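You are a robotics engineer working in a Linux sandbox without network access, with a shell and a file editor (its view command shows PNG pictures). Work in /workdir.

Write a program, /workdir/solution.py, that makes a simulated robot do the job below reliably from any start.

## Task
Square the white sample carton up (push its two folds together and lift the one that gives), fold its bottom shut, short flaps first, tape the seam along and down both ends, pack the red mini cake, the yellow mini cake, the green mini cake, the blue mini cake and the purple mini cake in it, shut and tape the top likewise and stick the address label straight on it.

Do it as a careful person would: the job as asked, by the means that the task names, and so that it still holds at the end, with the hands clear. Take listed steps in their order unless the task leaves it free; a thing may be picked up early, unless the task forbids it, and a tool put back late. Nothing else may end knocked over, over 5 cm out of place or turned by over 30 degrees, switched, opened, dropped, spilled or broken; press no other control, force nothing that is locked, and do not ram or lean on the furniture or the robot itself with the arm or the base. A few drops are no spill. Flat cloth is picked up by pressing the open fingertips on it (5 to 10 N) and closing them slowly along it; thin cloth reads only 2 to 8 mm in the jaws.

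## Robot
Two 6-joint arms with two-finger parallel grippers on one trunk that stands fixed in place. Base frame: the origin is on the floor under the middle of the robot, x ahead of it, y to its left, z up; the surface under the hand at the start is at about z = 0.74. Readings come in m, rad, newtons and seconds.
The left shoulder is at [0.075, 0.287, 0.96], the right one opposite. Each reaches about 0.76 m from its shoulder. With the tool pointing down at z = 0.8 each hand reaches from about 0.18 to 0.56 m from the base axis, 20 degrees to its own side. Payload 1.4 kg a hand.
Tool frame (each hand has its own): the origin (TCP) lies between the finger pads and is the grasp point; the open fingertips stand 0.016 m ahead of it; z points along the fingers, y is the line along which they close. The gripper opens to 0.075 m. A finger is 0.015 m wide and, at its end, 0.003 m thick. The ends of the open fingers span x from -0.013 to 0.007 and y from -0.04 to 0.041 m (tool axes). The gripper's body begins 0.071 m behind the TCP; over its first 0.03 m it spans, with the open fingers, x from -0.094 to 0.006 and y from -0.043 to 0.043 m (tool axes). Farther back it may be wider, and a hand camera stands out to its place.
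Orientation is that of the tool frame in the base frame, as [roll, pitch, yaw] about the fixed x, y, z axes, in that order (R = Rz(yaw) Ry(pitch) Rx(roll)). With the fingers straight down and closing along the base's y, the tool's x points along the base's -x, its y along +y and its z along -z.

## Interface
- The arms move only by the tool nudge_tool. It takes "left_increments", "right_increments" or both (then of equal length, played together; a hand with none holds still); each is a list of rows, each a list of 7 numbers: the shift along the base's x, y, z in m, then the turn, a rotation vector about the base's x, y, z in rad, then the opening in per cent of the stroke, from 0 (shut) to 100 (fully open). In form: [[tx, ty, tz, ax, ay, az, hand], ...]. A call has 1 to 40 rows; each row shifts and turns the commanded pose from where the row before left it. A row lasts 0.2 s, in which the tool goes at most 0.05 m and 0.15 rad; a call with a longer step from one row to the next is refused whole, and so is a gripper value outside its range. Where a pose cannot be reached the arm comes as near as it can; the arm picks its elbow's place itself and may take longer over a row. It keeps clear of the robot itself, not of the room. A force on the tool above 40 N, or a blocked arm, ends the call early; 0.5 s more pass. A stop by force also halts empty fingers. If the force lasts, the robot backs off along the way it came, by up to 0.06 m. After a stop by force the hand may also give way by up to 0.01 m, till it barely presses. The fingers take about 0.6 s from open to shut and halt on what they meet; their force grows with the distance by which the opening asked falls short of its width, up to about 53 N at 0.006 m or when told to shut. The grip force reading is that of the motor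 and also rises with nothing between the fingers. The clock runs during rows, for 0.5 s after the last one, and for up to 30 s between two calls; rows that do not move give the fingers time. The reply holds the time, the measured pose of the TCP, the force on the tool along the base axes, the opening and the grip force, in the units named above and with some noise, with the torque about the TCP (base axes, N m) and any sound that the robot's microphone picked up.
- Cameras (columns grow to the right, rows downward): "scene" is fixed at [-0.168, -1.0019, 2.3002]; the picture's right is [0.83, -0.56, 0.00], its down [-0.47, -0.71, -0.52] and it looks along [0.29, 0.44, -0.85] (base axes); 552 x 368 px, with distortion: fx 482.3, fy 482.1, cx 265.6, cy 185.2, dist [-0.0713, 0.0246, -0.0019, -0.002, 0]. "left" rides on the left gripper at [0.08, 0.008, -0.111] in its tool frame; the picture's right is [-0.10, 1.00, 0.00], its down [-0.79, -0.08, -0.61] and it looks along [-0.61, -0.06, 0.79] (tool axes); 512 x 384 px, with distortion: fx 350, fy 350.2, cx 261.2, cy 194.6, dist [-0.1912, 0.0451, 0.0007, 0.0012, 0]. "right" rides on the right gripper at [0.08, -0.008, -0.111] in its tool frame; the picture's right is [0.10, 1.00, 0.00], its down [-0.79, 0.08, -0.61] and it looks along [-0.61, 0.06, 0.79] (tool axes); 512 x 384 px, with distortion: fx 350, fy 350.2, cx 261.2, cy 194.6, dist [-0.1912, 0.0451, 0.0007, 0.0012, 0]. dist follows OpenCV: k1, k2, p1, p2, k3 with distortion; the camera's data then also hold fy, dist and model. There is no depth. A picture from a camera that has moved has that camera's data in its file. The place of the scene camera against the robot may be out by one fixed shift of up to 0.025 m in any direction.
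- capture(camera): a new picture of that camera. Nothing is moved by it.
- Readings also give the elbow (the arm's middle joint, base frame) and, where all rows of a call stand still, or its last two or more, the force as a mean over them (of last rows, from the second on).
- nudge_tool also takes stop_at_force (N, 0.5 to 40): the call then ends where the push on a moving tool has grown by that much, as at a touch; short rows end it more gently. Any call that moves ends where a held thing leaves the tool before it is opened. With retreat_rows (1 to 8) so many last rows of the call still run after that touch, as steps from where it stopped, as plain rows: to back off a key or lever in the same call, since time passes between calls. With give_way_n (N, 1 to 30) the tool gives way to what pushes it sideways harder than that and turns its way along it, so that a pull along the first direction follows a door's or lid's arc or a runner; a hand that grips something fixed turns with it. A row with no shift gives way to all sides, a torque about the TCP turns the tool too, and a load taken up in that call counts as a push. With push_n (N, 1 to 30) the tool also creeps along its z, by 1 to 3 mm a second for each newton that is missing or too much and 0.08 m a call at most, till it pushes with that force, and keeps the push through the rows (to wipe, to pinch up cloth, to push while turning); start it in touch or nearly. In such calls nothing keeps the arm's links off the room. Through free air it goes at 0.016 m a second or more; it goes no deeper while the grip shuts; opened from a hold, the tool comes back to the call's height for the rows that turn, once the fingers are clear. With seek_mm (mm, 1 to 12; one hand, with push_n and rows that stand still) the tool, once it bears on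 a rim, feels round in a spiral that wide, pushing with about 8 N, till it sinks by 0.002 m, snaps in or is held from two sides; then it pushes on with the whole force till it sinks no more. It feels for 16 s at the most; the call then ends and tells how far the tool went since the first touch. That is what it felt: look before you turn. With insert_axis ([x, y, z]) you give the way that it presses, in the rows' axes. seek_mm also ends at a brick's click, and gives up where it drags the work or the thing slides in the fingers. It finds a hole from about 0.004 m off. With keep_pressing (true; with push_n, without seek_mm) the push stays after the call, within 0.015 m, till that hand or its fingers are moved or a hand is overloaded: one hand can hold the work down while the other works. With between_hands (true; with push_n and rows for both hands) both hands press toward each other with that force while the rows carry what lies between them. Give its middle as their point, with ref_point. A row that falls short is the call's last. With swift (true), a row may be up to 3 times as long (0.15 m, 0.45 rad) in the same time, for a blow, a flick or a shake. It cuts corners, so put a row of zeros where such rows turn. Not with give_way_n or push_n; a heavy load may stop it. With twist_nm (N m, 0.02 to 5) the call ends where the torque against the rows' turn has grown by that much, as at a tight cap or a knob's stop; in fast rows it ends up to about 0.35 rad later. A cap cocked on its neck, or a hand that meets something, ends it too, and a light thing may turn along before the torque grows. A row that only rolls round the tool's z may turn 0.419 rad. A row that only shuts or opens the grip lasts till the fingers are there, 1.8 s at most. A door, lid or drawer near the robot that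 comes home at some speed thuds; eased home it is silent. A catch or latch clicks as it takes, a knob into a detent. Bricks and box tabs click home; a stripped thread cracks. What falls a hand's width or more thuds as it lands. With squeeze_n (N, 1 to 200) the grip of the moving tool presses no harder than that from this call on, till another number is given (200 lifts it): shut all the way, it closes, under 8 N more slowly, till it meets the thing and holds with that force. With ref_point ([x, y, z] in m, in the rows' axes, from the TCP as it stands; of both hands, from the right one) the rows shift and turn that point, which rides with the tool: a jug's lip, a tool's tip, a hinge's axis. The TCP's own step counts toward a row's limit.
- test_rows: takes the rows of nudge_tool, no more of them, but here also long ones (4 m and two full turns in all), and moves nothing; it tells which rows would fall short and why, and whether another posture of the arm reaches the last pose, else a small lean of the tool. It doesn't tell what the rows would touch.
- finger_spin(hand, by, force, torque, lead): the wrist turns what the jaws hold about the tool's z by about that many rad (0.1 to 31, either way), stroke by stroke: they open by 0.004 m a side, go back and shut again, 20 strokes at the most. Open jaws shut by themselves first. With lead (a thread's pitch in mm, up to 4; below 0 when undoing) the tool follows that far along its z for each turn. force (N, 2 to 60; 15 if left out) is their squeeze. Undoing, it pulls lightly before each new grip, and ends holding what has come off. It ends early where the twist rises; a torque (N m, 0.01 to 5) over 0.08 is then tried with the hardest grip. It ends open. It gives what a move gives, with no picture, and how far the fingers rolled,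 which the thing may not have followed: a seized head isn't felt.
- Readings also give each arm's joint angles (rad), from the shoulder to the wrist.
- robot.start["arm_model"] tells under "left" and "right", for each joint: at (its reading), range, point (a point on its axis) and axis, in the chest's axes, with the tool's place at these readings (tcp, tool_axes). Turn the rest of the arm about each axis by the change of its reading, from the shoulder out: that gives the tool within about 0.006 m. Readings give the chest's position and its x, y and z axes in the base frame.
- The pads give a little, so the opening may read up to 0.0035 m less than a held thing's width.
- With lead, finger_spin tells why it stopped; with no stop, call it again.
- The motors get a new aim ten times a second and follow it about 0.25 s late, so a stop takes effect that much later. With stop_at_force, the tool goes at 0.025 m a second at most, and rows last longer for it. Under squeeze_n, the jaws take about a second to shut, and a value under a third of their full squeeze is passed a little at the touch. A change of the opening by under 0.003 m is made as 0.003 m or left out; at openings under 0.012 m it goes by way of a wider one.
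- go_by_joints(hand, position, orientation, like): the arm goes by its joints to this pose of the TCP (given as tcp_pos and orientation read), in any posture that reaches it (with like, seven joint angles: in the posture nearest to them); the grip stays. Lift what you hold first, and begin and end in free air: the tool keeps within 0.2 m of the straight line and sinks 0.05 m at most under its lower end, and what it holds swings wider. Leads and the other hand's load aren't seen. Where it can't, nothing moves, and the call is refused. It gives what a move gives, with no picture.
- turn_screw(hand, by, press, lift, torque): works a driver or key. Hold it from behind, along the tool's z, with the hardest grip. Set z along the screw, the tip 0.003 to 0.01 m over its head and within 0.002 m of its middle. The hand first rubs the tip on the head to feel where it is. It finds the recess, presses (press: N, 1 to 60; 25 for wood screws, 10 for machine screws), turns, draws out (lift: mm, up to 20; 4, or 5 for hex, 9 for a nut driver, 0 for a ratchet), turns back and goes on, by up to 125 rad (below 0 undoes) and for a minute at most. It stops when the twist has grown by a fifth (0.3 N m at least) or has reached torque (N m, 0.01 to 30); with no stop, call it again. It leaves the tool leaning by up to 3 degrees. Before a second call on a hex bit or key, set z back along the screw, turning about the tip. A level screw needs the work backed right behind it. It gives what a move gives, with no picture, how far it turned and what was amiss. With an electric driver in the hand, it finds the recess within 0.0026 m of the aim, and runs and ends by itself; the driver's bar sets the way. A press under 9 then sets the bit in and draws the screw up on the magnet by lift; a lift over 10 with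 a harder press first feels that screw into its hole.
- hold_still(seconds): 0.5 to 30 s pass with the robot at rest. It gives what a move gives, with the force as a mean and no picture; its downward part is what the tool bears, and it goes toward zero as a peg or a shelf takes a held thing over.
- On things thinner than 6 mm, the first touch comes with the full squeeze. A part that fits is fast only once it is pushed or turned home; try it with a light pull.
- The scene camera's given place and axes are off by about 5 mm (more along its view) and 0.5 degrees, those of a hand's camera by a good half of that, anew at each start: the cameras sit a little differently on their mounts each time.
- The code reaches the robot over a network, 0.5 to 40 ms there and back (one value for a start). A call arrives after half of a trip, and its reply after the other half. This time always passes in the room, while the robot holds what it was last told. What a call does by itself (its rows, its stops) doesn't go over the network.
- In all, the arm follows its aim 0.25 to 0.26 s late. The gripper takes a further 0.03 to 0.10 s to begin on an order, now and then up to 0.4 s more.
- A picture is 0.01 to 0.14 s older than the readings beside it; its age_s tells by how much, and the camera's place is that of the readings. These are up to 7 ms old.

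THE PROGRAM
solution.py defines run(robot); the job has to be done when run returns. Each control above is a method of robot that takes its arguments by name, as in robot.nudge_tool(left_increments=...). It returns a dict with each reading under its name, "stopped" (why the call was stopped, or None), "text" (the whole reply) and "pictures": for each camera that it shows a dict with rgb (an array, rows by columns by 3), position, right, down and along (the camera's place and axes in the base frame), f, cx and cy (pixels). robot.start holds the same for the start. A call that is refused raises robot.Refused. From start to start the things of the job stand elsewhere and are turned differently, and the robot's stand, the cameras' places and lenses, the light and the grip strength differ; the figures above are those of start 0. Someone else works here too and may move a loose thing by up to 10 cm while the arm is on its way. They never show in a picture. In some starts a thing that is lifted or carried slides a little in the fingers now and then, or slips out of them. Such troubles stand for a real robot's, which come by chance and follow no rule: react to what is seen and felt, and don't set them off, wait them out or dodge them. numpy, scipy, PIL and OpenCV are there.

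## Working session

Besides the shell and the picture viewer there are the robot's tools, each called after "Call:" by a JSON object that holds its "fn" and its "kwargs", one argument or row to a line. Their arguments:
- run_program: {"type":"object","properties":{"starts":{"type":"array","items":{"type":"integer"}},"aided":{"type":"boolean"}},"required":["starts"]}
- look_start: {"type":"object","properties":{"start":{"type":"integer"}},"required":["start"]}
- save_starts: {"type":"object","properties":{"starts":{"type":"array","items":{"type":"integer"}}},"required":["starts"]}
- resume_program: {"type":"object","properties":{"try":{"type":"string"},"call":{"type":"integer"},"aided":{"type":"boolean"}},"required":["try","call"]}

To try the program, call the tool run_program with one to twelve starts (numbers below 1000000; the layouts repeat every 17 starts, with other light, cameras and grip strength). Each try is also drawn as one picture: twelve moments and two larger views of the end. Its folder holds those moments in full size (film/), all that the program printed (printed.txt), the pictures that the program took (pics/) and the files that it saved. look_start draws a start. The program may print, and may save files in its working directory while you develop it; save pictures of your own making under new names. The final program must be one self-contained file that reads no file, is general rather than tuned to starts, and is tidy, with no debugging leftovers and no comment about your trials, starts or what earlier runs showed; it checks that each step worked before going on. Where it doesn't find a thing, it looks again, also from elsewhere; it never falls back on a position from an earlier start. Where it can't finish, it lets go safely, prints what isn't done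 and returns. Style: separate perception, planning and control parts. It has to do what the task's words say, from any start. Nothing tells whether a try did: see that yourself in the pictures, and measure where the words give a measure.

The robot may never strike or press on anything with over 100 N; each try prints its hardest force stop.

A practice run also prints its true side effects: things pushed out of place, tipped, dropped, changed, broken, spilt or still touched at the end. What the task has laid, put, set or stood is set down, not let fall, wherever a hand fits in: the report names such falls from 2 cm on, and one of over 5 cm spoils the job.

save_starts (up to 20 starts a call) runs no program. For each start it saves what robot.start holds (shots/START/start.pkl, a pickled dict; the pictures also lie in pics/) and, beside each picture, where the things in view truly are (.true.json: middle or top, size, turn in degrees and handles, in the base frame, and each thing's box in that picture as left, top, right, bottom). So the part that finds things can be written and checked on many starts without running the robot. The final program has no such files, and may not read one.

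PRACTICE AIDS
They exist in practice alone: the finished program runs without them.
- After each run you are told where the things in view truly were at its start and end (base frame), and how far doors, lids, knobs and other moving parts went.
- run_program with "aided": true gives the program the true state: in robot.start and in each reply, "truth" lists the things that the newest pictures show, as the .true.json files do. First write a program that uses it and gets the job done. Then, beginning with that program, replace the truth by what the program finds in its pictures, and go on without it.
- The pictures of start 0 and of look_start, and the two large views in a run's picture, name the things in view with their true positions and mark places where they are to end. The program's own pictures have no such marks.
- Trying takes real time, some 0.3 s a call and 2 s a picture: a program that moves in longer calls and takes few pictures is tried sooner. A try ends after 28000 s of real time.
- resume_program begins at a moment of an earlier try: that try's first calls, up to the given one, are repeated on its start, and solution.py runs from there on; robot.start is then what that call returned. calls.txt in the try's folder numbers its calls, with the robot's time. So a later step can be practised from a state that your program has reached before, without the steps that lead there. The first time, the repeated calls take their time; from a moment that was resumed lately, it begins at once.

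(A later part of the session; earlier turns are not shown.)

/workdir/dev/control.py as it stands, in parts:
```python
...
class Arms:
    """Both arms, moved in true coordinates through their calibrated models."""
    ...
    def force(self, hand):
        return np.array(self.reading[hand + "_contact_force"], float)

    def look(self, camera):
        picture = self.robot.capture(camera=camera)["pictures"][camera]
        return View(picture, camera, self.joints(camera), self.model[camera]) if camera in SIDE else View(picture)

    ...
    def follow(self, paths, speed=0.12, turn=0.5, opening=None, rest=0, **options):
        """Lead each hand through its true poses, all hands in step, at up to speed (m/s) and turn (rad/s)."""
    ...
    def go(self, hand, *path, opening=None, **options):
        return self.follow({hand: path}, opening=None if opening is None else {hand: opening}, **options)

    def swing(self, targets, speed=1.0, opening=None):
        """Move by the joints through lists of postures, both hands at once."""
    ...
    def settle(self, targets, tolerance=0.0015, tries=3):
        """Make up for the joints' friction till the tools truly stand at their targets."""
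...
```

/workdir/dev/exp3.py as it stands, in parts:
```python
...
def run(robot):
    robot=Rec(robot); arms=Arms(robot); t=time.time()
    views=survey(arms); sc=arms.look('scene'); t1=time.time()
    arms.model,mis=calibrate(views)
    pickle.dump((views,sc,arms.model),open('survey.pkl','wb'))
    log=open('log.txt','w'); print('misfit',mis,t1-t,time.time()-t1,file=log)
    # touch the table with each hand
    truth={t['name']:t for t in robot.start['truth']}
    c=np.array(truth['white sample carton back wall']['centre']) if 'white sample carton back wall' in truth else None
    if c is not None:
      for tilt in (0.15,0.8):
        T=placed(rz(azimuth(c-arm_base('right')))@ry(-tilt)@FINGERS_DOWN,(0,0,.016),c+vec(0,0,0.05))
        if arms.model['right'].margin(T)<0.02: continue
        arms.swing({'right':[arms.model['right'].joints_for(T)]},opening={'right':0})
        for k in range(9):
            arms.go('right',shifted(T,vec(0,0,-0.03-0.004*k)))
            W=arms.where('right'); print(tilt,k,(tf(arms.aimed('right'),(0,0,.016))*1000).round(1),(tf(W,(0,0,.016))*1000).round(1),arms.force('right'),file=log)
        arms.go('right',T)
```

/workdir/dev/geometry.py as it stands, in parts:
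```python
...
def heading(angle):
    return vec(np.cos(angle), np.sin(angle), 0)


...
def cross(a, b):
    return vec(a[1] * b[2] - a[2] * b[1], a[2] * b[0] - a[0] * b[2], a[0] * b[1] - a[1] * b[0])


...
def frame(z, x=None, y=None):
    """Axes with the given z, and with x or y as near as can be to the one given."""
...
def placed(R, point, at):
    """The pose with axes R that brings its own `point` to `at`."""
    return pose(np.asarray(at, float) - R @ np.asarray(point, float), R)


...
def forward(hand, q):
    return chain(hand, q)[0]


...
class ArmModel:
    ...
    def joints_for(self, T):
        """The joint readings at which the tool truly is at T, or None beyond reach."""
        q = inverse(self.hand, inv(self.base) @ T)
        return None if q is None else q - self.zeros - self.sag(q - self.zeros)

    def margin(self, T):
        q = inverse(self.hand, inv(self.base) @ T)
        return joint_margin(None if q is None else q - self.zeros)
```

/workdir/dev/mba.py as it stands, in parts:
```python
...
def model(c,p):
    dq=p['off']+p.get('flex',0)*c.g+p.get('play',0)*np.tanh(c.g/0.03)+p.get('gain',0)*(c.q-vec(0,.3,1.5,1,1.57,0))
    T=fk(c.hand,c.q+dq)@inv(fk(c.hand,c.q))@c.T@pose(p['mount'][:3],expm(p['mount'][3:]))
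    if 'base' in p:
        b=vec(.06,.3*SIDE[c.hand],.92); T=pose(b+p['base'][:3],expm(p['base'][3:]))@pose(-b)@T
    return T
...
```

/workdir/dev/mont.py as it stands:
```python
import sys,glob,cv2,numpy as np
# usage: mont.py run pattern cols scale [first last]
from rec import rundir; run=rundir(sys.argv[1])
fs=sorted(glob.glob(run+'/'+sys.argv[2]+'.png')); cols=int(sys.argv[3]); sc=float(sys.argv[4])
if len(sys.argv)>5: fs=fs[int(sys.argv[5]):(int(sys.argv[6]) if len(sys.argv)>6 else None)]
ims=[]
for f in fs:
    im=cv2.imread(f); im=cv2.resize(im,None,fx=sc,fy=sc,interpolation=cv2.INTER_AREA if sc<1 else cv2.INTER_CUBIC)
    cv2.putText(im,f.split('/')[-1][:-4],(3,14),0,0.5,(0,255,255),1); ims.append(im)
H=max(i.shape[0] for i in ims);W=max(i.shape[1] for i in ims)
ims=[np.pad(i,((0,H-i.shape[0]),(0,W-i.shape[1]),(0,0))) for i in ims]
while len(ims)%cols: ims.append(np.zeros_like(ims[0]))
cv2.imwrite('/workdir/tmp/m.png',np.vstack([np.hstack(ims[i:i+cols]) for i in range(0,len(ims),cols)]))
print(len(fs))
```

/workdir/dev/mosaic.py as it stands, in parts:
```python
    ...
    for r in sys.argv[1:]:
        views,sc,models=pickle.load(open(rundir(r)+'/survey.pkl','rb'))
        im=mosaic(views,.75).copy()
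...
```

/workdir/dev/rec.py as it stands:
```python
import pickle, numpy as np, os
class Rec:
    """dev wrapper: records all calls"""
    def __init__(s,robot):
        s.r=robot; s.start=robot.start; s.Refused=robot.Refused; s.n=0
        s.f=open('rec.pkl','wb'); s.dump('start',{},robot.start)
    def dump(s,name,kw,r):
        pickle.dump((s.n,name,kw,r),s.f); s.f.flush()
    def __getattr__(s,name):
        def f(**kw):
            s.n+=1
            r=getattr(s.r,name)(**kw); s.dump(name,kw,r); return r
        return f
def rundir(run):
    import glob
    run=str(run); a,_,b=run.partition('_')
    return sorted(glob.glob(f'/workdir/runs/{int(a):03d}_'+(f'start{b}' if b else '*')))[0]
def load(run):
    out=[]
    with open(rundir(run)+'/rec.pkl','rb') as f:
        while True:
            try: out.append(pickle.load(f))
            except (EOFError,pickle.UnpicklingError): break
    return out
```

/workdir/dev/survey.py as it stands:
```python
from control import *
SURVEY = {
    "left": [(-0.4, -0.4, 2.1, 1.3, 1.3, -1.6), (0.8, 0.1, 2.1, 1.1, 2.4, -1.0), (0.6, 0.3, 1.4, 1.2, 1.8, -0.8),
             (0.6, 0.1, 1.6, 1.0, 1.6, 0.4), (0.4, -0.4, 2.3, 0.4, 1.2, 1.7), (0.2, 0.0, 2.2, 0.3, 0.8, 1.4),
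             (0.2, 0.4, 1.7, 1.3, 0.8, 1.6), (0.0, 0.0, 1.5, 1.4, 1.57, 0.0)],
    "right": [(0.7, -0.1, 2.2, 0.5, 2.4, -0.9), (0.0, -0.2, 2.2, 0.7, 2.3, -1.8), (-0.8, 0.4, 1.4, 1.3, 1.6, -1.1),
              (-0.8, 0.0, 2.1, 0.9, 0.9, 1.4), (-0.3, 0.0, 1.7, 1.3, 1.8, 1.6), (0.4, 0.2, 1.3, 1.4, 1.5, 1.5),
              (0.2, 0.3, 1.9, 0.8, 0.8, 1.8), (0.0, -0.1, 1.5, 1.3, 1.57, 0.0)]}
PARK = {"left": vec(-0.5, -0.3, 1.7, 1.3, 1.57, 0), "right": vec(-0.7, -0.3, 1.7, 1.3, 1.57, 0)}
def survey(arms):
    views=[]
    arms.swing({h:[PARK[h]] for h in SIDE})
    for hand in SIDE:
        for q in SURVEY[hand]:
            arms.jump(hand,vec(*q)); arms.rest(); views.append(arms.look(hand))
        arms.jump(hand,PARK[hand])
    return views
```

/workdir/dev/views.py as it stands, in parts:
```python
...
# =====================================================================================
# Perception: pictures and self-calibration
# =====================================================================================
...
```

```bash
cd /workdir/dev; cat > lab.py <<'E'
"""dev harness: recording, truth, checkpoints"""
import pickle, json, os, sys, traceback
from survey import *
from rec import Rec, rundir, load
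np.set_printoptions(precision=3,suppress=True,linewidth=200)
LOG=[None]
def log(*a):
    if LOG[0] is None: LOG[0]=open('log.txt','w')
    print(*a,file=LOG[0],flush=True)
class Lab(Rec):
    def __init__(s,robot):
        s.truth={}; s.cakes=[]; super().__init__(robot)
    def dump(s,name,kw,r):
        super().dump(name,kw,r)
        if r.get('stopped'): log('STOP',s.n,r['stopped'])
        for l in r.get('text','').split('\n'):
            if 'sound' in l or 'hear' in l: log('SOUND',s.n,l)
        ck=[t for t in r.get('truth',[]) if t['name']=='mini cake']
        if ck: s.cakes=ck
        s.now={t['name'].replace('white sample ','').replace('carton ',''):t for t in r.get('truth',[])}
        s.truth.update(s.now)
    def angles(s):
        return ' '.join('%s=%d'%(''.join(w[0] if w!='back' else 'k' for w in k.split()),t['now']) for k,t in sorted(s.now.items()) if 'now' in t)
    def state(s):
        c=s.now.get('carton',{})
        return '[%d] %s %s yaw %s tilt %s'%(s.n,s.angles(),c.get('centre'),c.get('yaw'),c.get('tilt'))
def save(name,arms,**extra):
    r=arms.robot
    pickle.dump(dict(n=r.n,model=arms.model,aim=arms.aim,opening=arms.opening,truth=r.truth,cakes=r.cakes,reading={k:v for k,v in arms.reading.items() if k!='pictures'},extra=extra),open('ck_%s.pkl'%name,'wb'))
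    print('ck',name,r.n); log('ck',name,r.n)
def restore(robot,run,name):
    r=Lab(robot)
    if name=='survey':
        a=Arms(r); v,sc,a.model=pickle.load(open(rundir(run)+'/survey.pkl','rb')); a.aim={h:forward(h,PARK[h]) for h in SIDE}; r.n=51
        for _,_,_,x in load(run)[:53]:
            r.truth.update({t['name'].replace('white sample ','').replace('carton ',''):t for t in x.get('truth',[])})
        return r,a,{}
    d=pickle.load(open(rundir(run)+'/ck_%s.pkl'%name,'rb'))
    class Stub: start=d['reading']
    a=Arms(Stub); a.robot=r; a.model,a.aim,a.opening=d['model'],d['aim'],d['opening']; r.n=d['n']; r.truth={**d['truth'],**r.truth}; r.cakes=d['cakes']
    return r,a,d['extra']
TIP=vec(0,0,.016)
def tip(T): return tf(T,TIP)
E
cat > exp4.py <<'E'
from lab import *
def best(arms,hand,z,at,rolls=None,point=TIP):
    out=[]
    for x in rolls:
        T=placed(frame(z,x=x),point,at); out.append((arms.model[hand].margin(T),T))
    return max(out,key=lambda a:a[0])
def run(robot):
    r,arms,_=restore(robot,'6_3','survey')
    c=r.truth['carton']; u=heading(c['yaw']*DEG); v=cross(EZ,u); o=vec(*c['centre'][:2],TABLE_Z)
    P=lambda a,b,z: o+a*u+b*v+z*EZ
    def hand(h,tilt,at,x):
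        z=-EZ*np.cos(tilt)+SIDE[h]*u*np.sin(tilt)
        return placed(frame(z,x=x),TIP,at)
    for h,at in (('left',P(-.125,0,.002)),('right',P(.295,0,.002)),('right',P(.07,0,.16))):
        for tilt in (20,35,50):
            log(h,tilt,[round(arms.model[h].margin(hand(h,tilt*DEG,at,x)),2) for x in (-v,v,u+EZ*.01,-u+EZ*.01)])
    L=lambda a,z,t=25: hand('left',t*DEG,P(a,0,z),v*1)
    L=lambda a,z,t=25: hand('left',t*DEG,P(a,0,z),-u)
    R=lambda a,z,t=35: hand('right',t*DEG,P(a,0,z),u)
    arms.swing({'left':[arms.model['left'].joints_for(L(-.135,.1))],'right':[arms.model['right'].joints_for(R(.305,.1))]},opening={'left':0,'right':0})
    arms.look('left'); arms.look('right')
    arms.follow({'left':[L(-.135,.01)],'right':[R(.305,.01)]})
    arms.settle({'left':L(-.135,.006),'right':R(.305,.006)})
    def show(tag):
        log(tag,r.state(),*[((tip(f(h))-o)@np.c_[u,v,EZ]*1000).round(0) for h in SIDE for f in (arms.aimed,arms.where)],arms.force('left'),arms.force('right'))
    show('down')
    arms.look('scene')
    arms.follow({'left':[L(-.135,0.002),L(-.120,0.002)],'right':[R(.305,0.002),R(.282,0.002)]},speed=.03); show('in')
    arms.look('left'); arms.look('right'); arms.look('scene')
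    for th in (5,10,20,30,45,60,75,90,100,110):
        t=th*DEG; rad=.162 if th<25 else .155
        arms.go('right',R(.12+rad*np.cos(t),.002+rad*np.sin(t)),speed=.05); show(th)
        if th in (10,45,90,110): arms.look('scene')
    save('sq',arms)
    for th in (100,90,80,70,60):
        t=th*DEG; rad=.155
        arms.go('right',R(.12+rad*np.cos(t),.002+rad*np.sin(t)),speed=.05); show(th)
    arms.look('scene')
E
cat > ../solution.py <<'E'
import sys
sys.path.insert(0,'/workdir/dev')
from exp4 import run
E
python - <<'E'
from lab import *
v_,sc,m=pickle.load(open(rundir('6_3')+'/survey.pkl','rb'))
u=heading(-88*DEG); v=cross(EZ,u); o=vec(.372,-.214,TABLE_Z)
P=lambda a,b,z: o+a*u+b*v+z*EZ
def hand(h,tilt,at,x):
    z=-EZ*np.cos(tilt)+SIDE[h]*u*np.sin(tilt)
    return placed(frame(z,x=x),TIP,at)
for h,at in (('left',P(-.125,0,.002)),('right',P(.295,0,.002)),('right',P(.07,0,.16))):
    for tilt in (20,35,50):
        print(h,tilt,[round(m[h].margin(hand(h,tilt*DEG,at,x)),2) for x in (-v,v,u+EZ*.01,-u+EZ*.01)])
E
```

```text
left 20 [np.float64(0.58), np.float64(-0.12), np.float64(-0.33), np.float64(0.57)]
left 35 [np.float64(0.74), np.float64(-0.11), np.float64(-0.34), np.float64(0.77)]
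left 50 [np.float64(0.85), np.float64(-0.05), np.float64(-0.41), np.float64(0.91)]
right 20 [np.float64(0.42), np.float64(-0.24), np.float64(-0.2), np.float64(0.44)]
right 35 [np.float64(0.05), np.float64(-0.11), np.float64(-0.36), np.float64(0.08)]
right 50 [-3.0, np.float64(-0.09), np.float64(-0.54), -3.0]
right 20 [np.float64(0.36), np.float64(-0.86), np.float64(0.4), np.float64(0.4)]
right 35 [np.float64(0.29), np.float64(-0.66), np.float64(0.25), np.float64(0.34)]
right 50 [np.float64(0.15), np.float64(-0.43), np.float64(0.01), np.float64(0.22)]
```

```bash
cd /workdir/dev; python - <<'E'
s=open('exp4.py').read()
s=s.replace("""    L=lambda a,z,t=25: hand('left',t*DEG,P(a,0,z),v*1)
    L=lambda a,z,t=25: hand('left',t*DEG,P(a,0,z),-u)
    R=lambda a,z,t=35: hand('right',t*DEG,P(a,0,z),u)""","""    L=lambda a,z,t=32: hand('left',t*DEG,P(a,0,z),-v)
    R=lambda a,z,t=25: hand('right',t*DEG,P(a,0,z),-v)""")
open('exp4.py','w').write(s)
E
```

```text
(no output)
```

Call:
{"fn": "resume_program", "kwargs": {
  "try": "006_start3",
  "call": 51,
  "aided": true
}}

```text
start 3: the program ran to its end; ended at 68 s after 32 calls; force stops 0; side effects: none; picture: runs/007_start3/film.png
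truly, at the start (base frame, m): white sample carton middle [0.372, -0.214, 0.742], turned -88.0 degrees; mini cake middle [0.294, 0.19, 0.76], turned 18.0 degrees; white sample carton inside top [0.327, -0.216, 0.828], turned -88.0 degrees; mini cake middle [0.327, 0.031, 0.76], turned -106.0 degrees; mini cake middle [0.42, -0.016, 0.76], turned -171.0 degrees; mini cake middle [0.541, -0.087, 0.76], turned 9.0 degrees; mini cake middle [0.376, 0.221, 0.76], turned -108.0 degrees; address label middle [0.537, 0.071, 0.815], turned -88.0 degrees; white sample carton left bottom flap middle [0.28, -0.183, 0.749], turned to 0.0 degrees (shut 90.0, open 0.0); white sample carton left wall middle [0.37, -0.179, 0.749], turned to 2.0 degrees (shut 90.0, open 0.0); white sample carton front bottom flap middle [0.278, -0.218, 0.742], turned to 0.0 degrees (shut 90.0, open 0.0); white sample carton left top flap middle [0.46, -0.175, 0.749], turned to 0.0 degrees (shut 90.0, open 0.0); white sample carton front top flap middle [0.465, -0.21, 0.742], turned to 0.0 degrees (shut 90.0, open 0.0); white sample carton back bottom flap middle [0.285, -0.388, 0.752], turned to 0.0 degrees (shut 90.0, open 0.0); white sample carton back wall middle [0.379, -0.384, 0.752], turned to 178.0 degrees (shut 90.0, open 0.0); white sample carton right bottom flap middle [0.29, -0.423, 0.745], turned to -0.0 degrees (shut 90.0, open 0.0)
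truly, at the end (base frame, m): white sample carton middle [0.372, -0.206, 0.742], turned -88.0 degrees; white sample carton inside top [0.327, -0.208, 0.828], turned -88.0 degrees; mini cake middle [0.327, 0.031, 0.76], turned -106.0 degrees; mini cake middle [0.42, -0.016, 0.76], turned -171.0 degrees; mini cake middle [0.541, -0.087, 0.76], turned 9.0 degrees; mini cake middle [0.376, 0.221, 0.76], turned -108.0 degrees; address label middle [0.537, 0.071, 0.815], turned -88.0 degrees; white sample carton left wall middle [0.37, -0.171, 0.749], turned to 2.0 degrees (shut 90.0, open 0.0); white sample carton left top flap middle [0.46, -0.167, 0.749], turned to 0.0 degrees (shut 90.0, open 0.0); white sample carton left bottom flap middle [0.281, -0.175, 0.749], turned to 0.0 degrees (shut 90.0, open 0.0); white sample carton back wall middle [0.379, -0.376, 0.752], turned to 178.0 degrees (shut 90.0, open 0.0); white sample carton right wall middle [0.38, -0.411, 0.745], turned to 2.0 degrees (shut 90.0, open 0.0); white sample carton front top flap middle [0.466, -0.202, 0.742], turned to 0.0 degrees (shut 90.0, open 0.0); white sample carton front bottom flap middle [0.278, -0.21, 0.742], turned to 0.0 degrees (shut 90.0, open 0.0); white sample carton right bottom flap middle [0.291, -0.415, 0.745], turned to -0.0 degrees (shut 90.0, open 0.0); white sample carton back bottom flap middle [0.285, -0.38, 0.752], turned to 0.0 degrees (shut 90.0, open 0.0)
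truly, parts that move: white sample carton left bottom flap turns from 90 (shut) to 0 (open) degrees: 0 at the start, 0 to 0 on the way, 0 at the end; white sample carton left wall turns from 90 (shut) to 0 (open) degrees: 2 at the start, 2 to 2 on the way, 2 at the end; white sample carton front bottom flap turns from 90 (shut) to 0 (open) degrees: 0 at the start, 0 to 0 on the way, 0 at the end; white sample carton left top flap turns from 90 (shut) to 0 (open) degrees: 0 at the start, 0 to 0 on the way, 0 at the end; white sample carton front top flap turns from 90 (shut) to 0 (open) degrees: 0 at the start, 0 to 0 on the way, 0 at the end; white sample carton back bottom flap turns from 90 (shut) to 0 (open) degrees: 0 at the start, 0 to 0 on the way, 0 at the end; white sample carton back wall turns from 90 (shut) to 0 (open) degrees: 178 at the start, 178 to 178 on the way, 178 at the end; white sample carton right bottom flap turns from 90 (shut) to 0 (open) degrees: -0 at the start, -0 to -0 on the way, -0 at the end
ck sq 77
```

```bash
cd /workdir/dev; cat ../runs/007_start3/log.txt; ls ../runs/007_start3/pics ../runs/007_start3/film; tail -3 ../runs/007_start3/calls.txt; python mont.py 7 'pics/*t' 3 1
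```

```text
left 20 [np.float64(0.58), np.float64(-0.12), np.float64(-0.33), np.float64(0.57)]
left 35 [np.float64(0.74), np.float64(-0.11), np.float64(-0.34), np.float64(0.77)]
left 50 [np.float64(0.85), np.float64(-0.05), np.float64(-0.41), np.float64(0.91)]
right 20 [np.float64(0.42), np.float64(-0.24), np.float64(-0.2), np.float64(0.44)]
right 35 [np.float64(0.05), np.float64(-0.11), np.float64(-0.36), np.float64(0.08)]
right 50 [-3.0, np.float64(-0.09), np.float64(-0.54), -3.0]
right 20 [np.float64(0.36), np.float64(-0.86), np.float64(0.4), np.float64(0.4)]
right 35 [np.float64(0.29), np.float64(-0.66), np.float64(0.25), np.float64(0.34)]
right 50 [np.float64(0.15), np.float64(-0.43), np.float64(0.01), np.float64(0.22)]
down [58] kw=178 lbf=0 ltf=0 lw=2 rbf=0 rtf=0 rw=2 [0.372, -0.214, 0.742] yaw -88.0 tilt 0 [-136.   -3.    1.] [-135.   -1.    6.] [303.   1.   2.] [306.   1.   6.] [-0.6 -0.1  1.6] [-4.5  3.   1.1]
in [60] kw=178 lbf=0 ltf=0 lw=2 rbf=0 rtf=0 rw=2 [0.372, -0.212, 0.742] yaw -88.0 tilt 0 [-120.   -0.    2.] [-121.    1.    7.] [282.  -0.   2.] [288.  -2.  -1.] [-2.8  4.2  2.7] [ 3.8 -5.5 -0.7]
5 [64] kbf=0 kw=178 ftf=0 lbf=0 ltf=0 lw=2 rbf=0 rw=2 [0.372, -0.207, 0.742] yaw -88.0 tilt 0 [-120.   -0.    2.] [-121.    1.    7.] [281.  -0.  16.] [284.  -2.   9.] [-2.9  2.7  1.1] [ 3.  -3.1 -1. ]
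10 [65] kbf=0 kw=178 ftf=0 lbf=0 ltf=0 lw=2 rbf=0 rw=2 [0.372, -0.206, 0.742] yaw -88.0 tilt 0 [-120.   -0.    2.] [-121.    1.    7.] [280.  -0.  30.] [281.  -3.  23.] [-2.4  2.9  1.1] [ 4.  -4.2 -3.3]
20 [67] kbf=0 ktf=0 kw=178 fbf=0 ftf=0 lbf=0 ltf=0 lw=2 rbf=0 rw=2 [0.372, -0.206, 0.742] yaw -88.0 tilt 0 [-120.   -0.    2.] [-121.    1.    7.] [272.  -0.  57.] [274.  -1.  51.] [-3.3  3.2  1.3] [ 7.  -5.5 -1. ]
30 [68] kbf=0 ktf=0 kw=178 fbf=0 ftf=0 lbf=0 ltf=0 lw=2 rbf=0 rw=2 [0.372, -0.206, 0.742] yaw -88.0 tilt 0 [-120.   -0.    2.] [-121.    1.    7.] [254.  -0.  80.] [257.  -1.  74.] [-2.4  3.3  0.8] [ 4.2 -4.1 -1.5]
45 [69] kbf=0 ktf=0 kw=178 fbf=0 ftf=0 lbf=0 ltf=0 lw=2 rbf=0 rw=2 [0.372, -0.206, 0.742] yaw -88.0 tilt 0 [-120.   -0.    2.] [-121.    1.    7.] [230.  -0. 112.] [232.  -0. 106.] [-3.4  2.4  1.8] [ 3.8 -3.1 -1.2]
60 [71] kbf=0 kw=178 fbf=0 ftf=0 lbf=0 ltf=0 lw=2 rbf=0 rtf=0 rw=2 [0.372, -0.206, 0.742] yaw -88.0 tilt 0 [-120.   -0.    2.] [-121.    1.    7.] [197.  -0. 136.] [200.  -0. 132.] [-3.1  3.   1.4] [ 3.2 -2.5 -1.8]
75 [72] kbf=0 ktf=0 kw=178 fbf=0 ftf=0 lbf=0 ltf=0 lw=2 rbf=0 rw=2 [0.372, -0.206, 0.742] yaw -88.0 tilt 0 [-120.   -0.    2.] [-121.    1.    7.] [160.  -0. 152.] [162.  -2. 149.] [-2.2  3.8  1.1] [-0.1 -1.1 -0.6]
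90 [73] kbf=0 ktf=0 kw=178 fbf=0 ftf=0 lbf=0 ltf=0 lw=2 rbf=0 rw=2 [0.372, -0.206, 0.742] yaw -88.0 tilt 0 [-120.   -0.    2.] [-121.    1.    7.] [120.  -0. 157.] [121.  -1. 154.] [-3.5  3.3  0.8] [ 3.9 -2.9  0.5]
100 [75] kbf=0 kw=178 fbf=0 ftf=0 lbf=0 ltf=0 lw=2 rw=2 [0.372, -0.206, 0.742] yaw -88.0 tilt 0 [-120.   -0.    2.] [-121.    1.    7.] [ 93.  -0. 155.] [ 95.  -1. 152.] [-1.7  3.2  1.2] [ 2.6 -1.5  0. ]
110 [76] kbf=0 ktf=0 kw=178 fbf=0 ftf=0 lbf=0 ltf=0 lw=2 [0.372, -0.206, 0.742] yaw -88.0 tilt 0 [-120.   -0.    2.] [-121.    1.    7.] [ 67.  -0. 148.] [ 69.  -1. 145.] [-2.3  3.3  0.9] [ 7.2 -3.2  0.2]
ck sq 77
100 [78] kbf=0 kw=178 fbf=0 ftf=0 lbf=0 ltf=0 lw=2 rw=2 [0.372, -0.206, 0.742] yaw -88.0 tilt 0 [-120.   -0.    2.] [-121.    1.    7.] [ 93.  -0. 155.] [ 91.   0. 156.] [-2.7  2.7  1. ] [-4.   1.5 -0.5]
90 [79] kbf=0 kw=178 fbf=0 ftf=0 lbf=0 ltf=0 lw=2 rw=2 [0.372, -0.206, 0.742] yaw -88.0 tilt 0 [-120.   -0.    2.] [-121.    1.    7.] [120.  -0. 157.] [117.   0. 159.] [-1.8  4.1  1.5] [-5.   2.6  0.1]
80 [80] kbf=0 kw=178 fbf=0 ftf=0 lbf=0 ltf=0 lw=2 rw=2 [0.372, -0.206, 0.742] yaw -88.0 tilt 0 [-120.   -0.    2.] [-121.    1.    7.] [147.  -0. 155.] [144.   0. 157.] [-2.9  2.9  1. ] [-3.9  2.5 -0.6]
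70 [81] kbf=0 kw=178 fbf=0 ftf=0 lbf=0 ltf=0 lw=2 rw=2 [0.372, -0.206, 0.742] yaw -88.0 tilt 0 [-120.   -0.    2.] [-121.    1.    7.] [173.  -0. 148.] [170.   1. 150.] [-3.3  2.7  1.4] [-3.6  2.2 -0.2]
60 [82] kw=178 fbf=0 ftf=0 lbf=0 ltf=0 lw=2 rbf=0 rw=2 [0.372, -0.206, 0.742] yaw -88.0 tilt 0 [-120.   -0.    2.] [-121.    1.    7.] [197.  -0. 136.] [195.   0. 138.] [-3.8  3.1  1.7] [-4.2  3.5  0. ]
../runs/007_start3/film:
00_0s.png
01_12s.png
02_17s.png
03_29s.png
04_35s.png
05_46s.png
06_48s.png
07_52s.png
08_56s.png
09_63s.png
10_68s.png
11_68s.png

../runs/007_start3/pics:
061_left.json
061_left.png
062_right.json
062_right.png
068_scene.json
068_scene.png
070_left.json
070_left.png
071_right.json
071_right.png
072_scene.json
072_scene.png
075_scene.json
075_scene.png
079_scene.json
079_scene.png
083_scene.json
083_scene.png
086_scene.json
086_scene.png
093_scene.json
093_scene.png
81 67.1 s nudge_tool
82 68.3 s nudge_tool
83 68.3 s capture
4
```

View /workdir/tmp/m.png

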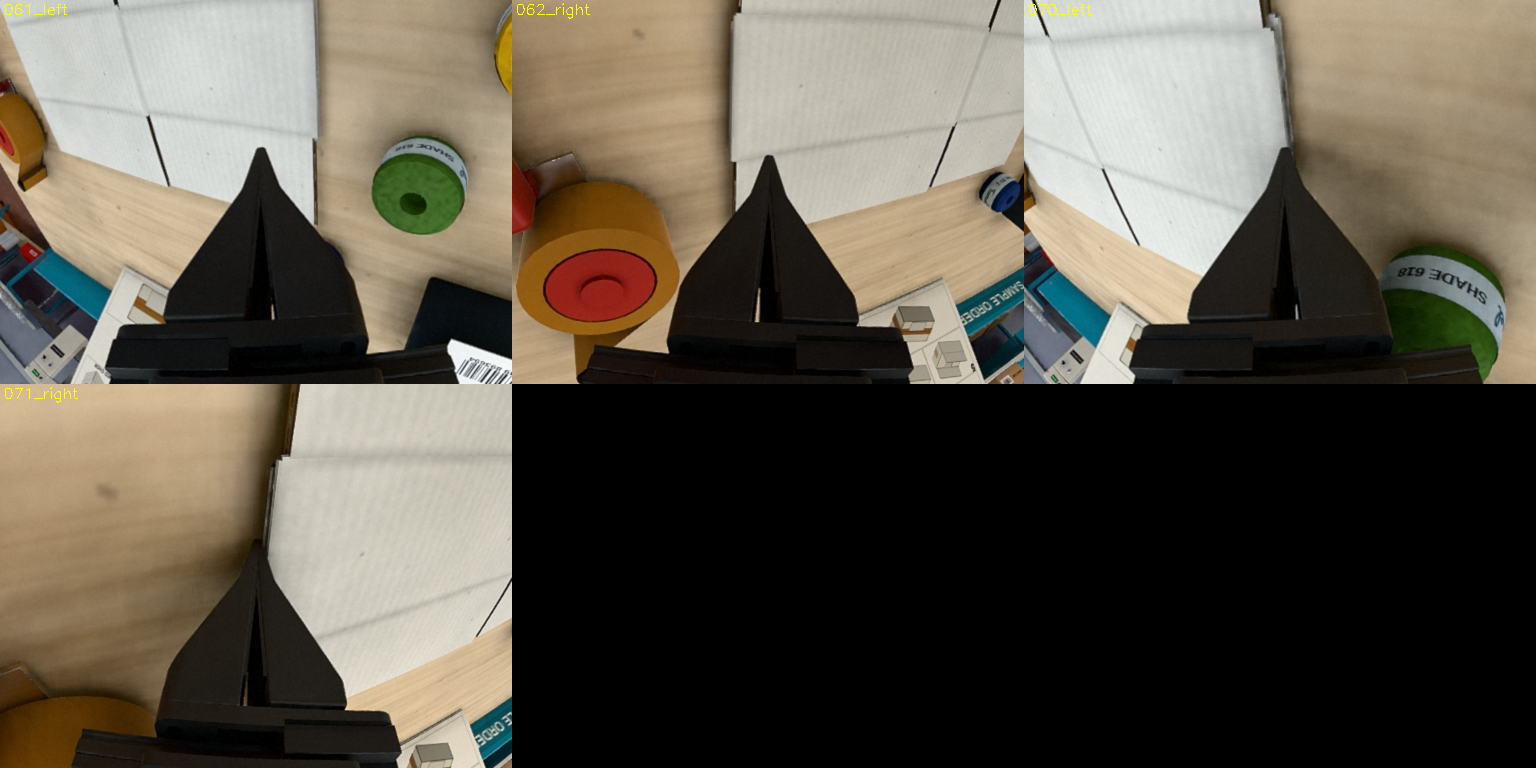

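```bash
cd /workdir/dev; cat > exp4.py <<'E'
from lab import *
def run(robot):
    r,arms,_=restore(robot,'6_3','survey')
    c=r.truth['carton']; u=heading(c['yaw']*DEG); v=cross(EZ,u); o=vec(*c['centre'][:2],TABLE_Z)
    P=lambda a,b,z: o+a*u+b*v+z*EZ
    def hand(h,tilt,at,x):
        z=-EZ*np.cos(tilt)+SIDE[h]*u*np.sin(tilt)
        return placed(frame(z,x=x),TIP,at)
    L=lambda a,z,t=32: hand('left',t*DEG,P(a,0,z),-v)
    R=lambda a,z,t=28: hand('right',t*DEG,P(a,0,z),-v)
    arms.swing({'left':[arms.model['left'].joints_for(L(-.135,.1))],'right':[arms.model['right'].joints_for(R(.305,.1))]},opening={'left':0,'right':0})
    def show(tag):
        log(tag,r.state(),*[((tip(f(h))-o)@np.c_[u,v,EZ]*1000).round(0) for h in SIDE for f in (arms.aimed,arms.where)],arms.force('left'),arms.force('right'))
    arms.look('scene')
    for z in (.01,0,-.004,-.008):
        arms.follow({'left':[L(-.133,z)],'right':[R(.303,max(z,0))]}); show(z)
    for a in (.293,.283,.273,.263):
        arms.follow({'right':[R(a,0.0)]},speed=.03); show(a)
    arms.look('left'); arms.look('right'); arms.look('scene')
    for th in (2,4,6,10,20,30,45,60,75,90,100,110):
        t=th*DEG; rad=.143 if th<25 else .145
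        arms.go('right',R(.12+rad*np.cos(t),.002+rad*np.sin(t)),speed=.05); show(th)
        if th in (10,45,90,110): arms.look('scene')
    save('sq',arms)
    for th in (100,90,80,70,60):
        t=th*DEG; rad=.145
        arms.go('right',R(.12+rad*np.cos(t),.002+rad*np.sin(t)),speed=.05); show(th)
    arms.look('scene')
E
```

```text
(no output)
```

Call:
{"fn": "resume_program", "kwargs": {
  "try": "006_start3",
  "call": 51,
  "aided": true
}}

```text
start 3: the program ran to its end; ended at 69 s after 35 calls; force stops 0; side effects: none; picture: runs/008_start3/film.png
truly, at the start (base frame, m): white sample carton middle [0.372, -0.214, 0.742], turned -88.0 degrees; mini cake middle [0.294, 0.19, 0.76], turned 18.0 degrees; white sample carton inside top [0.327, -0.216, 0.828], turned -88.0 degrees; mini cake middle [0.327, 0.031, 0.76], turned -106.0 degrees; mini cake middle [0.42, -0.016, 0.76], turned -171.0 degrees; mini cake middle [0.541, -0.087, 0.76], turned 9.0 degrees; mini cake middle [0.376, 0.221, 0.76], turned -108.0 degrees; address label middle [0.537, 0.071, 0.815], turned -88.0 degrees; white sample carton left bottom flap middle [0.28, -0.183, 0.749], turned to 0.0 degrees (shut 90.0, open 0.0); white sample carton left wall middle [0.37, -0.179, 0.749], turned to 2.0 degrees (shut 90.0, open 0.0); white sample carton front bottom flap middle [0.278, -0.218, 0.742], turned to 0.0 degrees (shut 90.0, open 0.0); white sample carton left top flap middle [0.46, -0.175, 0.749], turned to 0.0 degrees (shut 90.0, open 0.0); white sample carton front top flap middle [0.465, -0.21, 0.742], turned to 0.0 degrees (shut 90.0, open 0.0); white sample carton back bottom flap middle [0.285, -0.388, 0.752], turned to 0.0 degrees (shut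 90.0, open 0.0); white sample carton back wall middle [0.379, -0.384, 0.752], turned to 178.0 degrees (shut 90.0, open 0.0); white sample carton right bottom flap middle [0.29, -0.423, 0.745], turned to -0.0 degrees (shut 90.0, open 0.0)
truly, at the end (base frame, m): mini cake middle [0.294, 0.19, 0.76], turned 18.0 degrees; white sample carton inside top [0.327, -0.216, 0.828], turned -88.0 degrees; mini cake middle [0.327, 0.031, 0.76], turned -106.0 degrees; mini cake middle [0.42, -0.016, 0.76], turned -171.0 degrees; mini cake middle [0.541, -0.087, 0.76], turned 9.0 degrees; mini cake middle [0.376, 0.221, 0.76], turned -108.0 degrees; address label middle [0.537, 0.071, 0.815], turned -88.0 degrees; white sample carton back wall middle [0.379, -0.384, 0.752], turned to 178.0 degrees (shut 90.0, open 0.0); white sample carton right wall middle [0.38, -0.419, 0.745], turned to 2.0 degrees (shut 90.0, open 0.0); label feeder middle [0.563, 0.072, 0.777], turned -88.0 degrees; white sample carton back bottom flap middle [0.285, -0.388, 0.752], turned to 0.0 degrees (shut 90.0, open 0.0); white sample carton right bottom flap middle [0.29, -0.423, 0.745], turned to -0.0 degrees (shut 90.0, open 0.0); white sample carton back top flap middle [0.473, -0.38, 0.752], turned to 0.0 degrees (shut 90.0, open 0.0); white sample carton right top flap middle [0.47, -0.415, 0.745], turned to -0.0 degrees (shut 90.0, open 0.0); white sample carton front bottom flap middle [0.278, -0.218, 0.742], turned to 0.0 degrees (shut 90.0, open 0.0); red tape gun middle [0.459, -0.624, 0.769], turned 12.0 degrees
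truly, parts that move: white sample carton left bottom flap turns from 90 (shut) to 0 (open) degrees: 0 at the start, 0 to 0 on the way, 0 at the end; white sample carton left wall turns from 90 (shut) to 0 (open) degrees: 2 at the start, 2 to 2 on the way, 2 at the end; white sample carton front bottom flap turns from 90 (shut) to 0 (open) degrees: 0 at the start, 0 to 0 on the way, 0 at the end; white sample carton left top flap turns from 90 (shut) to 0 (open) degrees: 0 at the start, 0 to 0 on the way, 0 at the end; white sample carton front top flap turns from 90 (shut) to 0 (open) degrees: 0 at the start, 0 to 0 on the way, 0 at the end; white sample carton back bottom flap turns from 90 (shut) to 0 (open) degrees: 0 at the start, 0 to 0 on the way, 0 at the end; white sample carton back wall turns from 90 (shut) to 0 (open) degrees: 178 at the start, 178 to 178 on the way, 178 at the end; white sample carton right bottom flap turns from 90 (shut) to 0 (open) degrees: -0 at the start, -0 to -0 on the way, -0 at the end
ck sq 80
```

```bash
cd /workdir/dev; cut -c1-230 ../runs/008_start3/log.txt; python mont.py 8 'pics/*' 3 1
```

```text
0.01 [54] kbf=0 ktf=0 kw=178 fbf=0 ftf=0 lw=2 rbf=0 rtf=0 rw=2 None yaw None tilt None [-133.   -0.   10.] [-395.   86.  136.] [303.  -0.  10.] [306. -11.  67.] [0.4 1.5 3. ] [ 1.2 -2.4  1.5]
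0 [55] kbf=0 ktf=0 kw=178 fbf=0 ftf=0 lw=2 rbf=0 rtf=0 rw=2 None yaw None tilt None [-133.   -0.   -0.] [-395.   86.  126.] [303.  -0.   0.] [305. -12.  58.] [0.  0.  2.4] [ 2.3 -2.3  0.6]
-0.004 [56] kbf=0 ktf=0 kw=178 fbf=0 ftf=0 lw=2 rbf=0 rtf=0 rw=2 None yaw None tilt None [-133.   -0.   -4.] [-394.   86.  121.] [303.  -0.   0.] [306. -12.  58.] [-0.8  1.6  2.4] [-0.5  0.   1. ]
-0.008 [57] kbf=0 ktf=0 kw=178 fbf=0 ftf=0 lw=2 rbf=0 rtf=0 rw=2 None yaw None tilt None [-133.   -0.   -8.] [-394.   86.  119.] [303.  -0.   0.] [306. -12.  58.] [-0.5  0.4  2.3] [-0.5  0.4  1.3]
0.293 [58] kbf=0 ktf=0 kw=178 fbf=0 ftf=0 lw=2 rbf=0 rtf=0 rw=2 None yaw None tilt None [-133.   -0.   -8.] [-394.   86.  119.] [293.  -0.   0.] [295. -15.  49.] [-1.4  0.3  1.3] [ 3.2 -2.5 -0.9]
0.283 [59] kbf=0 ktf=0 kw=178 fbf=0 ftf=0 lw=2 rbf=0 rtf=0 rw=2 None yaw None tilt None [-133.   -0.   -8.] [-394.   86.  119.] [283.  -0.   0.] [284. -15.  48.] [-0.6  0.9  2.7] [ 3.6 -4.5 -0.6]
0.273 [60] kbf=0 ktf=0 kw=178 fbf=0 ftf=0 lw=2 rbf=0 rtf=0 rw=2 None yaw None tilt None [-133.   -0.   -8.] [-394.   86.  119.] [273.  -0.   0.] [274. -15.  48.] [-0.8  0.7  2. ] [ 3.2 -3.3 -1.8]
0.263 [61] kbf=0 ktf=0 kw=178 fbf=0 ftf=0 lw=2 rbf=0 rtf=0 rw=2 None yaw None tilt None [-133.   -0.   -8.] [-394.   86.  119.] [263.  -0.   0.] [264. -15.  48.] [0.9 0.3 1.4] [ 3.9 -2.8 -0.5]
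2 [65] kbf=0 ktf=0 kw=178 fbf=0 ftf=0 rbf=0 rtf=0 rw=2 None yaw None tilt None [-133.   -0.   -8.] [-394.   86.  119.] [263.  -0.   7.] [264. -15.  54.] [-0.4  0.2  1. ] [ 2.  -2.6 -0.9]
4 [66] kbf=0 ktf=0 kw=178 fbf=0 ftf=0 rbf=0 rtf=0 rw=2 None yaw None tilt None [-133.   -0.   -8.] [-394.   86.  119.] [263.  -0.  12.] [263. -17.  57.] [0.8 0.3 2.4] [ 0.5 -1.  -1.8]
6 [67] kbf=0 ktf=0 kw=178 fbf=0 ftf=0 rbf=0 rtf=0 rw=2 None yaw None tilt None [-133.   -0.   -8.] [-394.   86.  119.] [262.  -0.  17.] [263. -16.  63.] [0.1 0.2 2.5] [-0.3 -1.2 -1.1]
10 [68] kbf=0 ktf=0 kw=178 fbf=0 ftf=0 rbf=0 rtf=0 rw=2 None yaw None tilt None [-133.   -0.   -8.] [-394.   86.  119.] [261.  -0.  27.] [261. -16.  72.] [-0.6  0.5  1.9] [ 2.3 -1.2 -1.8]
20 [70] kbf=0 ktf=0 kw=178 fbf=0 ftf=0 rbf=0 rtf=0 rw=2 None yaw None tilt None [-133.   -0.   -8.] [-394.   86.  119.] [254.  -0.  51.] [255. -15.  97.] [-0.1  0.5  1.3] [ 4.7 -3.3 -2. ]
30 [71] kbf=0 ktf=0 kw=178 fbf=0 ftf=0 rbf=0 rtf=0 rw=2 None yaw None tilt None [-133.   -0.   -8.] [-394.   86.  119.] [246.  -0.  75.] [246. -15. 121.] [-0.5  0.9  1.1] [-0.2 -1.2 -1.5]
45 [72] kbf=0 ktf=0 kw=178 fbf=0 ftf=0 rbf=0 rtf=0 rw=2 None yaw None tilt None [-133.   -0.   -8.] [-394.   86.  119.] [223.  -0. 105.] [225. -12. 152.] [-0.2  1.   1.3] [-0.3 -0.1 -0.7]
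60 [74] kbf=0 ktf=0 kw=178 fbf=0 rbf=0 rtf=0 rw=2 None yaw None tilt None [-133.   -0.   -8.] [-394.   86.  119.] [192.  -0. 128.] [195. -11. 176.] [0.7 0.8 2.1] [ 6.3 -4.2  0. ]
75 [75] kbf=0 ktf=0 kw=178 fbf=0 lw=2 rbf=0 rtf=0 rw=2 None yaw None tilt None [-133.   -0.   -8.] [-394.   86.  119.] [158.  -0. 142.] [160. -12. 191.] [0.2 1.2 0.9] [ 3.6 -3.4  0.4]
90 [76] kbf=0 ktf=0 kw=178 fbf=0 lw=2 rbf=0 rtf=0 rw=2 None yaw None tilt None [-133.   -0.   -8.] [-394.   86.  119.] [120.  -0. 147.] [122. -12. 197.] [ 0.2 -0.2  1.3] [ 3.9 -2.3  0.1]
100 [78] kbf=0 ktf=0 kw=178 fbf=0 lw=2 rbf=0 rtf=0 rw=2 None yaw None tilt None [-133.   -0.   -8.] [-394.   86.  119.] [ 95.  -0. 145.] [ 97. -13. 195.] [-0.2  0.1  1.4] [ 3.8 -1.8  0.4]
110 [79] kbf=0 ktf=0 kw=178 fbf=0 ftf=0 lbf=0 lw=2 rw=2 None yaw None tilt None [-133.   -0.   -8.] [-394.   86.  119.] [ 70.  -0. 138.] [ 71. -11. 188.] [-0.5  1.7  1.7] [ 2.8 -2.3  2.1]
ck sq 80
100 [81] kbf=0 ktf=0 kw=178 fbf=0 lbf=0 lw=2 rbf=0 rw=2 None yaw None tilt None [-133.   -0.   -8.] [-394.   86.  119.] [ 95.  -0. 145.] [ 93. -12. 198.] [-0.5  1.6  1.7] [-3.5  2.3 -1.8]
90 [82] kbf=0 ktf=0 kw=178 fbf=0 lw=2 rbf=0 rtf=0 rw=2 None yaw None tilt None [-133.   -0.   -8.] [-394.   86.  119.] [120.  -0. 147.] [117. -13. 200.] [-0.9 -0.1  2.1] [-3.5  1.8 -1.1]
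80 [83] kbf=0 ktf=0 kw=178 fbf=0 lw=2 rbf=0 rtf=0 rw=2 None yaw None tilt None [-133.   -0.   -8.] [-394.   86.  119.] [145.  -0. 145.] [142. -13. 199.] [0.2 1.5 0.4] [-4.1  2.  -2.1]
70 [84] kbf=0 ktf=0 kw=178 fbf=0 lw=2 rbf=0 rtf=0 rw=2 None yaw None tilt None [-133.   -0.   -8.] [-394.   86.  119.] [170.  -0. 138.] [166. -12. 192.] [0.8 1.3 1.1] [-4.   3.5 -1.7]
60 [85] kbf=0 ktf=0 kw=178 fbf=0 rbf=0 rtf=0 rw=2 None yaw None tilt None [-133.   -0.   -8.] [-394.   86.  119.] [192.  -0. 128.] [189. -13. 181.] [0.2 0.9 1.4] [-3.7  2.3 -0.8]
9
```

View /workdir/tmp/m.png

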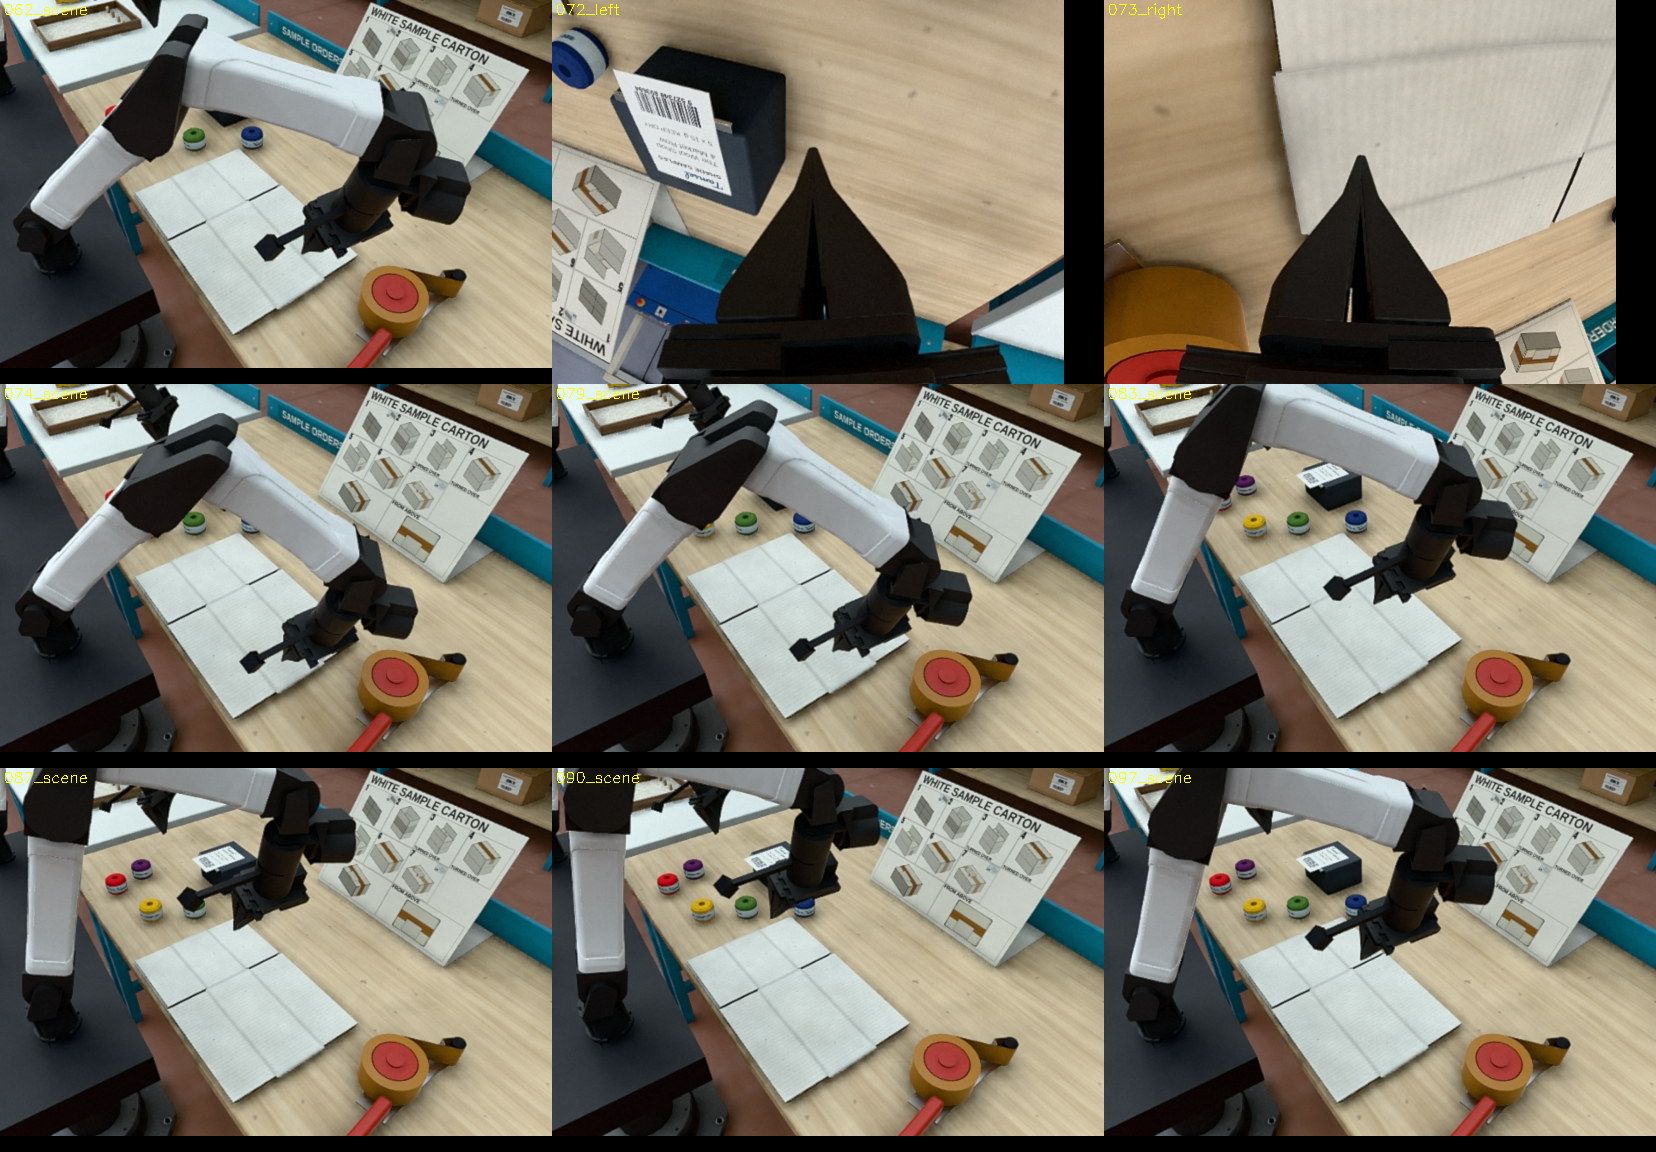

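```bash
cd /workdir/dev; python - <<'E'
from lab import *
R=load('8')
for n,name,kw,r in R[1:4]:
    print(n,name,{k:len(v) for k,v in kw.items() if isinstance(v,list)},r['stopped']); print(r['text'][:700]); print([k for k in r if 'left' not in k and 'right' not in k])
E
```

```text
52 nudge_tool {'left_increments': 14, 'right_increments': 14} None
time: 43.3
left_tcp_pos: [0.4378, 0.1913, 0.983]
left_orientation: [-2.761, 0.323, -2.854]
left_contact_force: [-5.0, 1.7, -1.6]
left_torque: [0.01, 0.03, -0.03]
left_grip_width: 0.0
left_grip_force: 43.3
left_joint angles: [0.145, 0.201, 0.0, 1.644, 0.848, 1.354, 0.419]
left_elbow: [0.1321, 0.2901, 1.2189]
right_tcp_pos: [0.3659, -0.5229, 0.9112]
right_orientation: [2.793, 0.0, 3.08]
right_contact_force: [-5.2, 5.5, -2.6]
right_torque: [-0.09, -0.01, -0.03]
right_grip_width: 0.0
right_grip_force: 43.0
right_joint angles: [-0.684, 0.803, 0.0, 1.023, 1.525, 1.29, -0.653]
right_elbow: [0.223, -0.4332, 1.1431]
right hand out of reach, approached as far as the arm can: row 7 (row 7: joint 4 at i
['stopped', 'text', 'time', 'chest position', 'chest axes', 'truth', 'pictures']
53 capture {} None
taken
['stopped', 'text', 'taken', 'truth', 'pictures']
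54 nudge_tool {'left_increments': 4, 'right_increments': 4} None
time: 44.7
left_tcp_pos: [0.4424, 0.1876, 0.8982]
left_orientation: [-2.751, 0.337, -2.85]
left_contact_force: [0.4, 1.5, 3.0]
left_torque: [0.04, 0.03, -0.05]
left_grip_width: 0.0
left_grip_force: 42.8
left_joint angles: [0.152, 0.271, 0.0, 1.908, 0.496, 1.354, 0.426]
left_elbow: [0.1498, 0.2859, 1.214]
right_tcp_pos: [0.367, -0.5235, 0.826]
right_orientation: [2.797, 0.007, 3.084]
right_contact_force: [1.2, -2.4, 1.5]
right_torque: [0.01, 0.08, 0.0]
right_grip_width: 0.0
right_grip_force: 42.6
right_joint angles: [-0.682, 0.866, 0.0, 1.251, 1.225, 1.29, -0.654]
right_elbow: [0.2311, -0.439, 1.1311]
left joints allow a turn about the tool's z of: [2.618, -1.571]
right joints allow a turn ab
['stopped', 'text', 'time', 'chest position', 'chest axes', 'truth', 'pictures']
```

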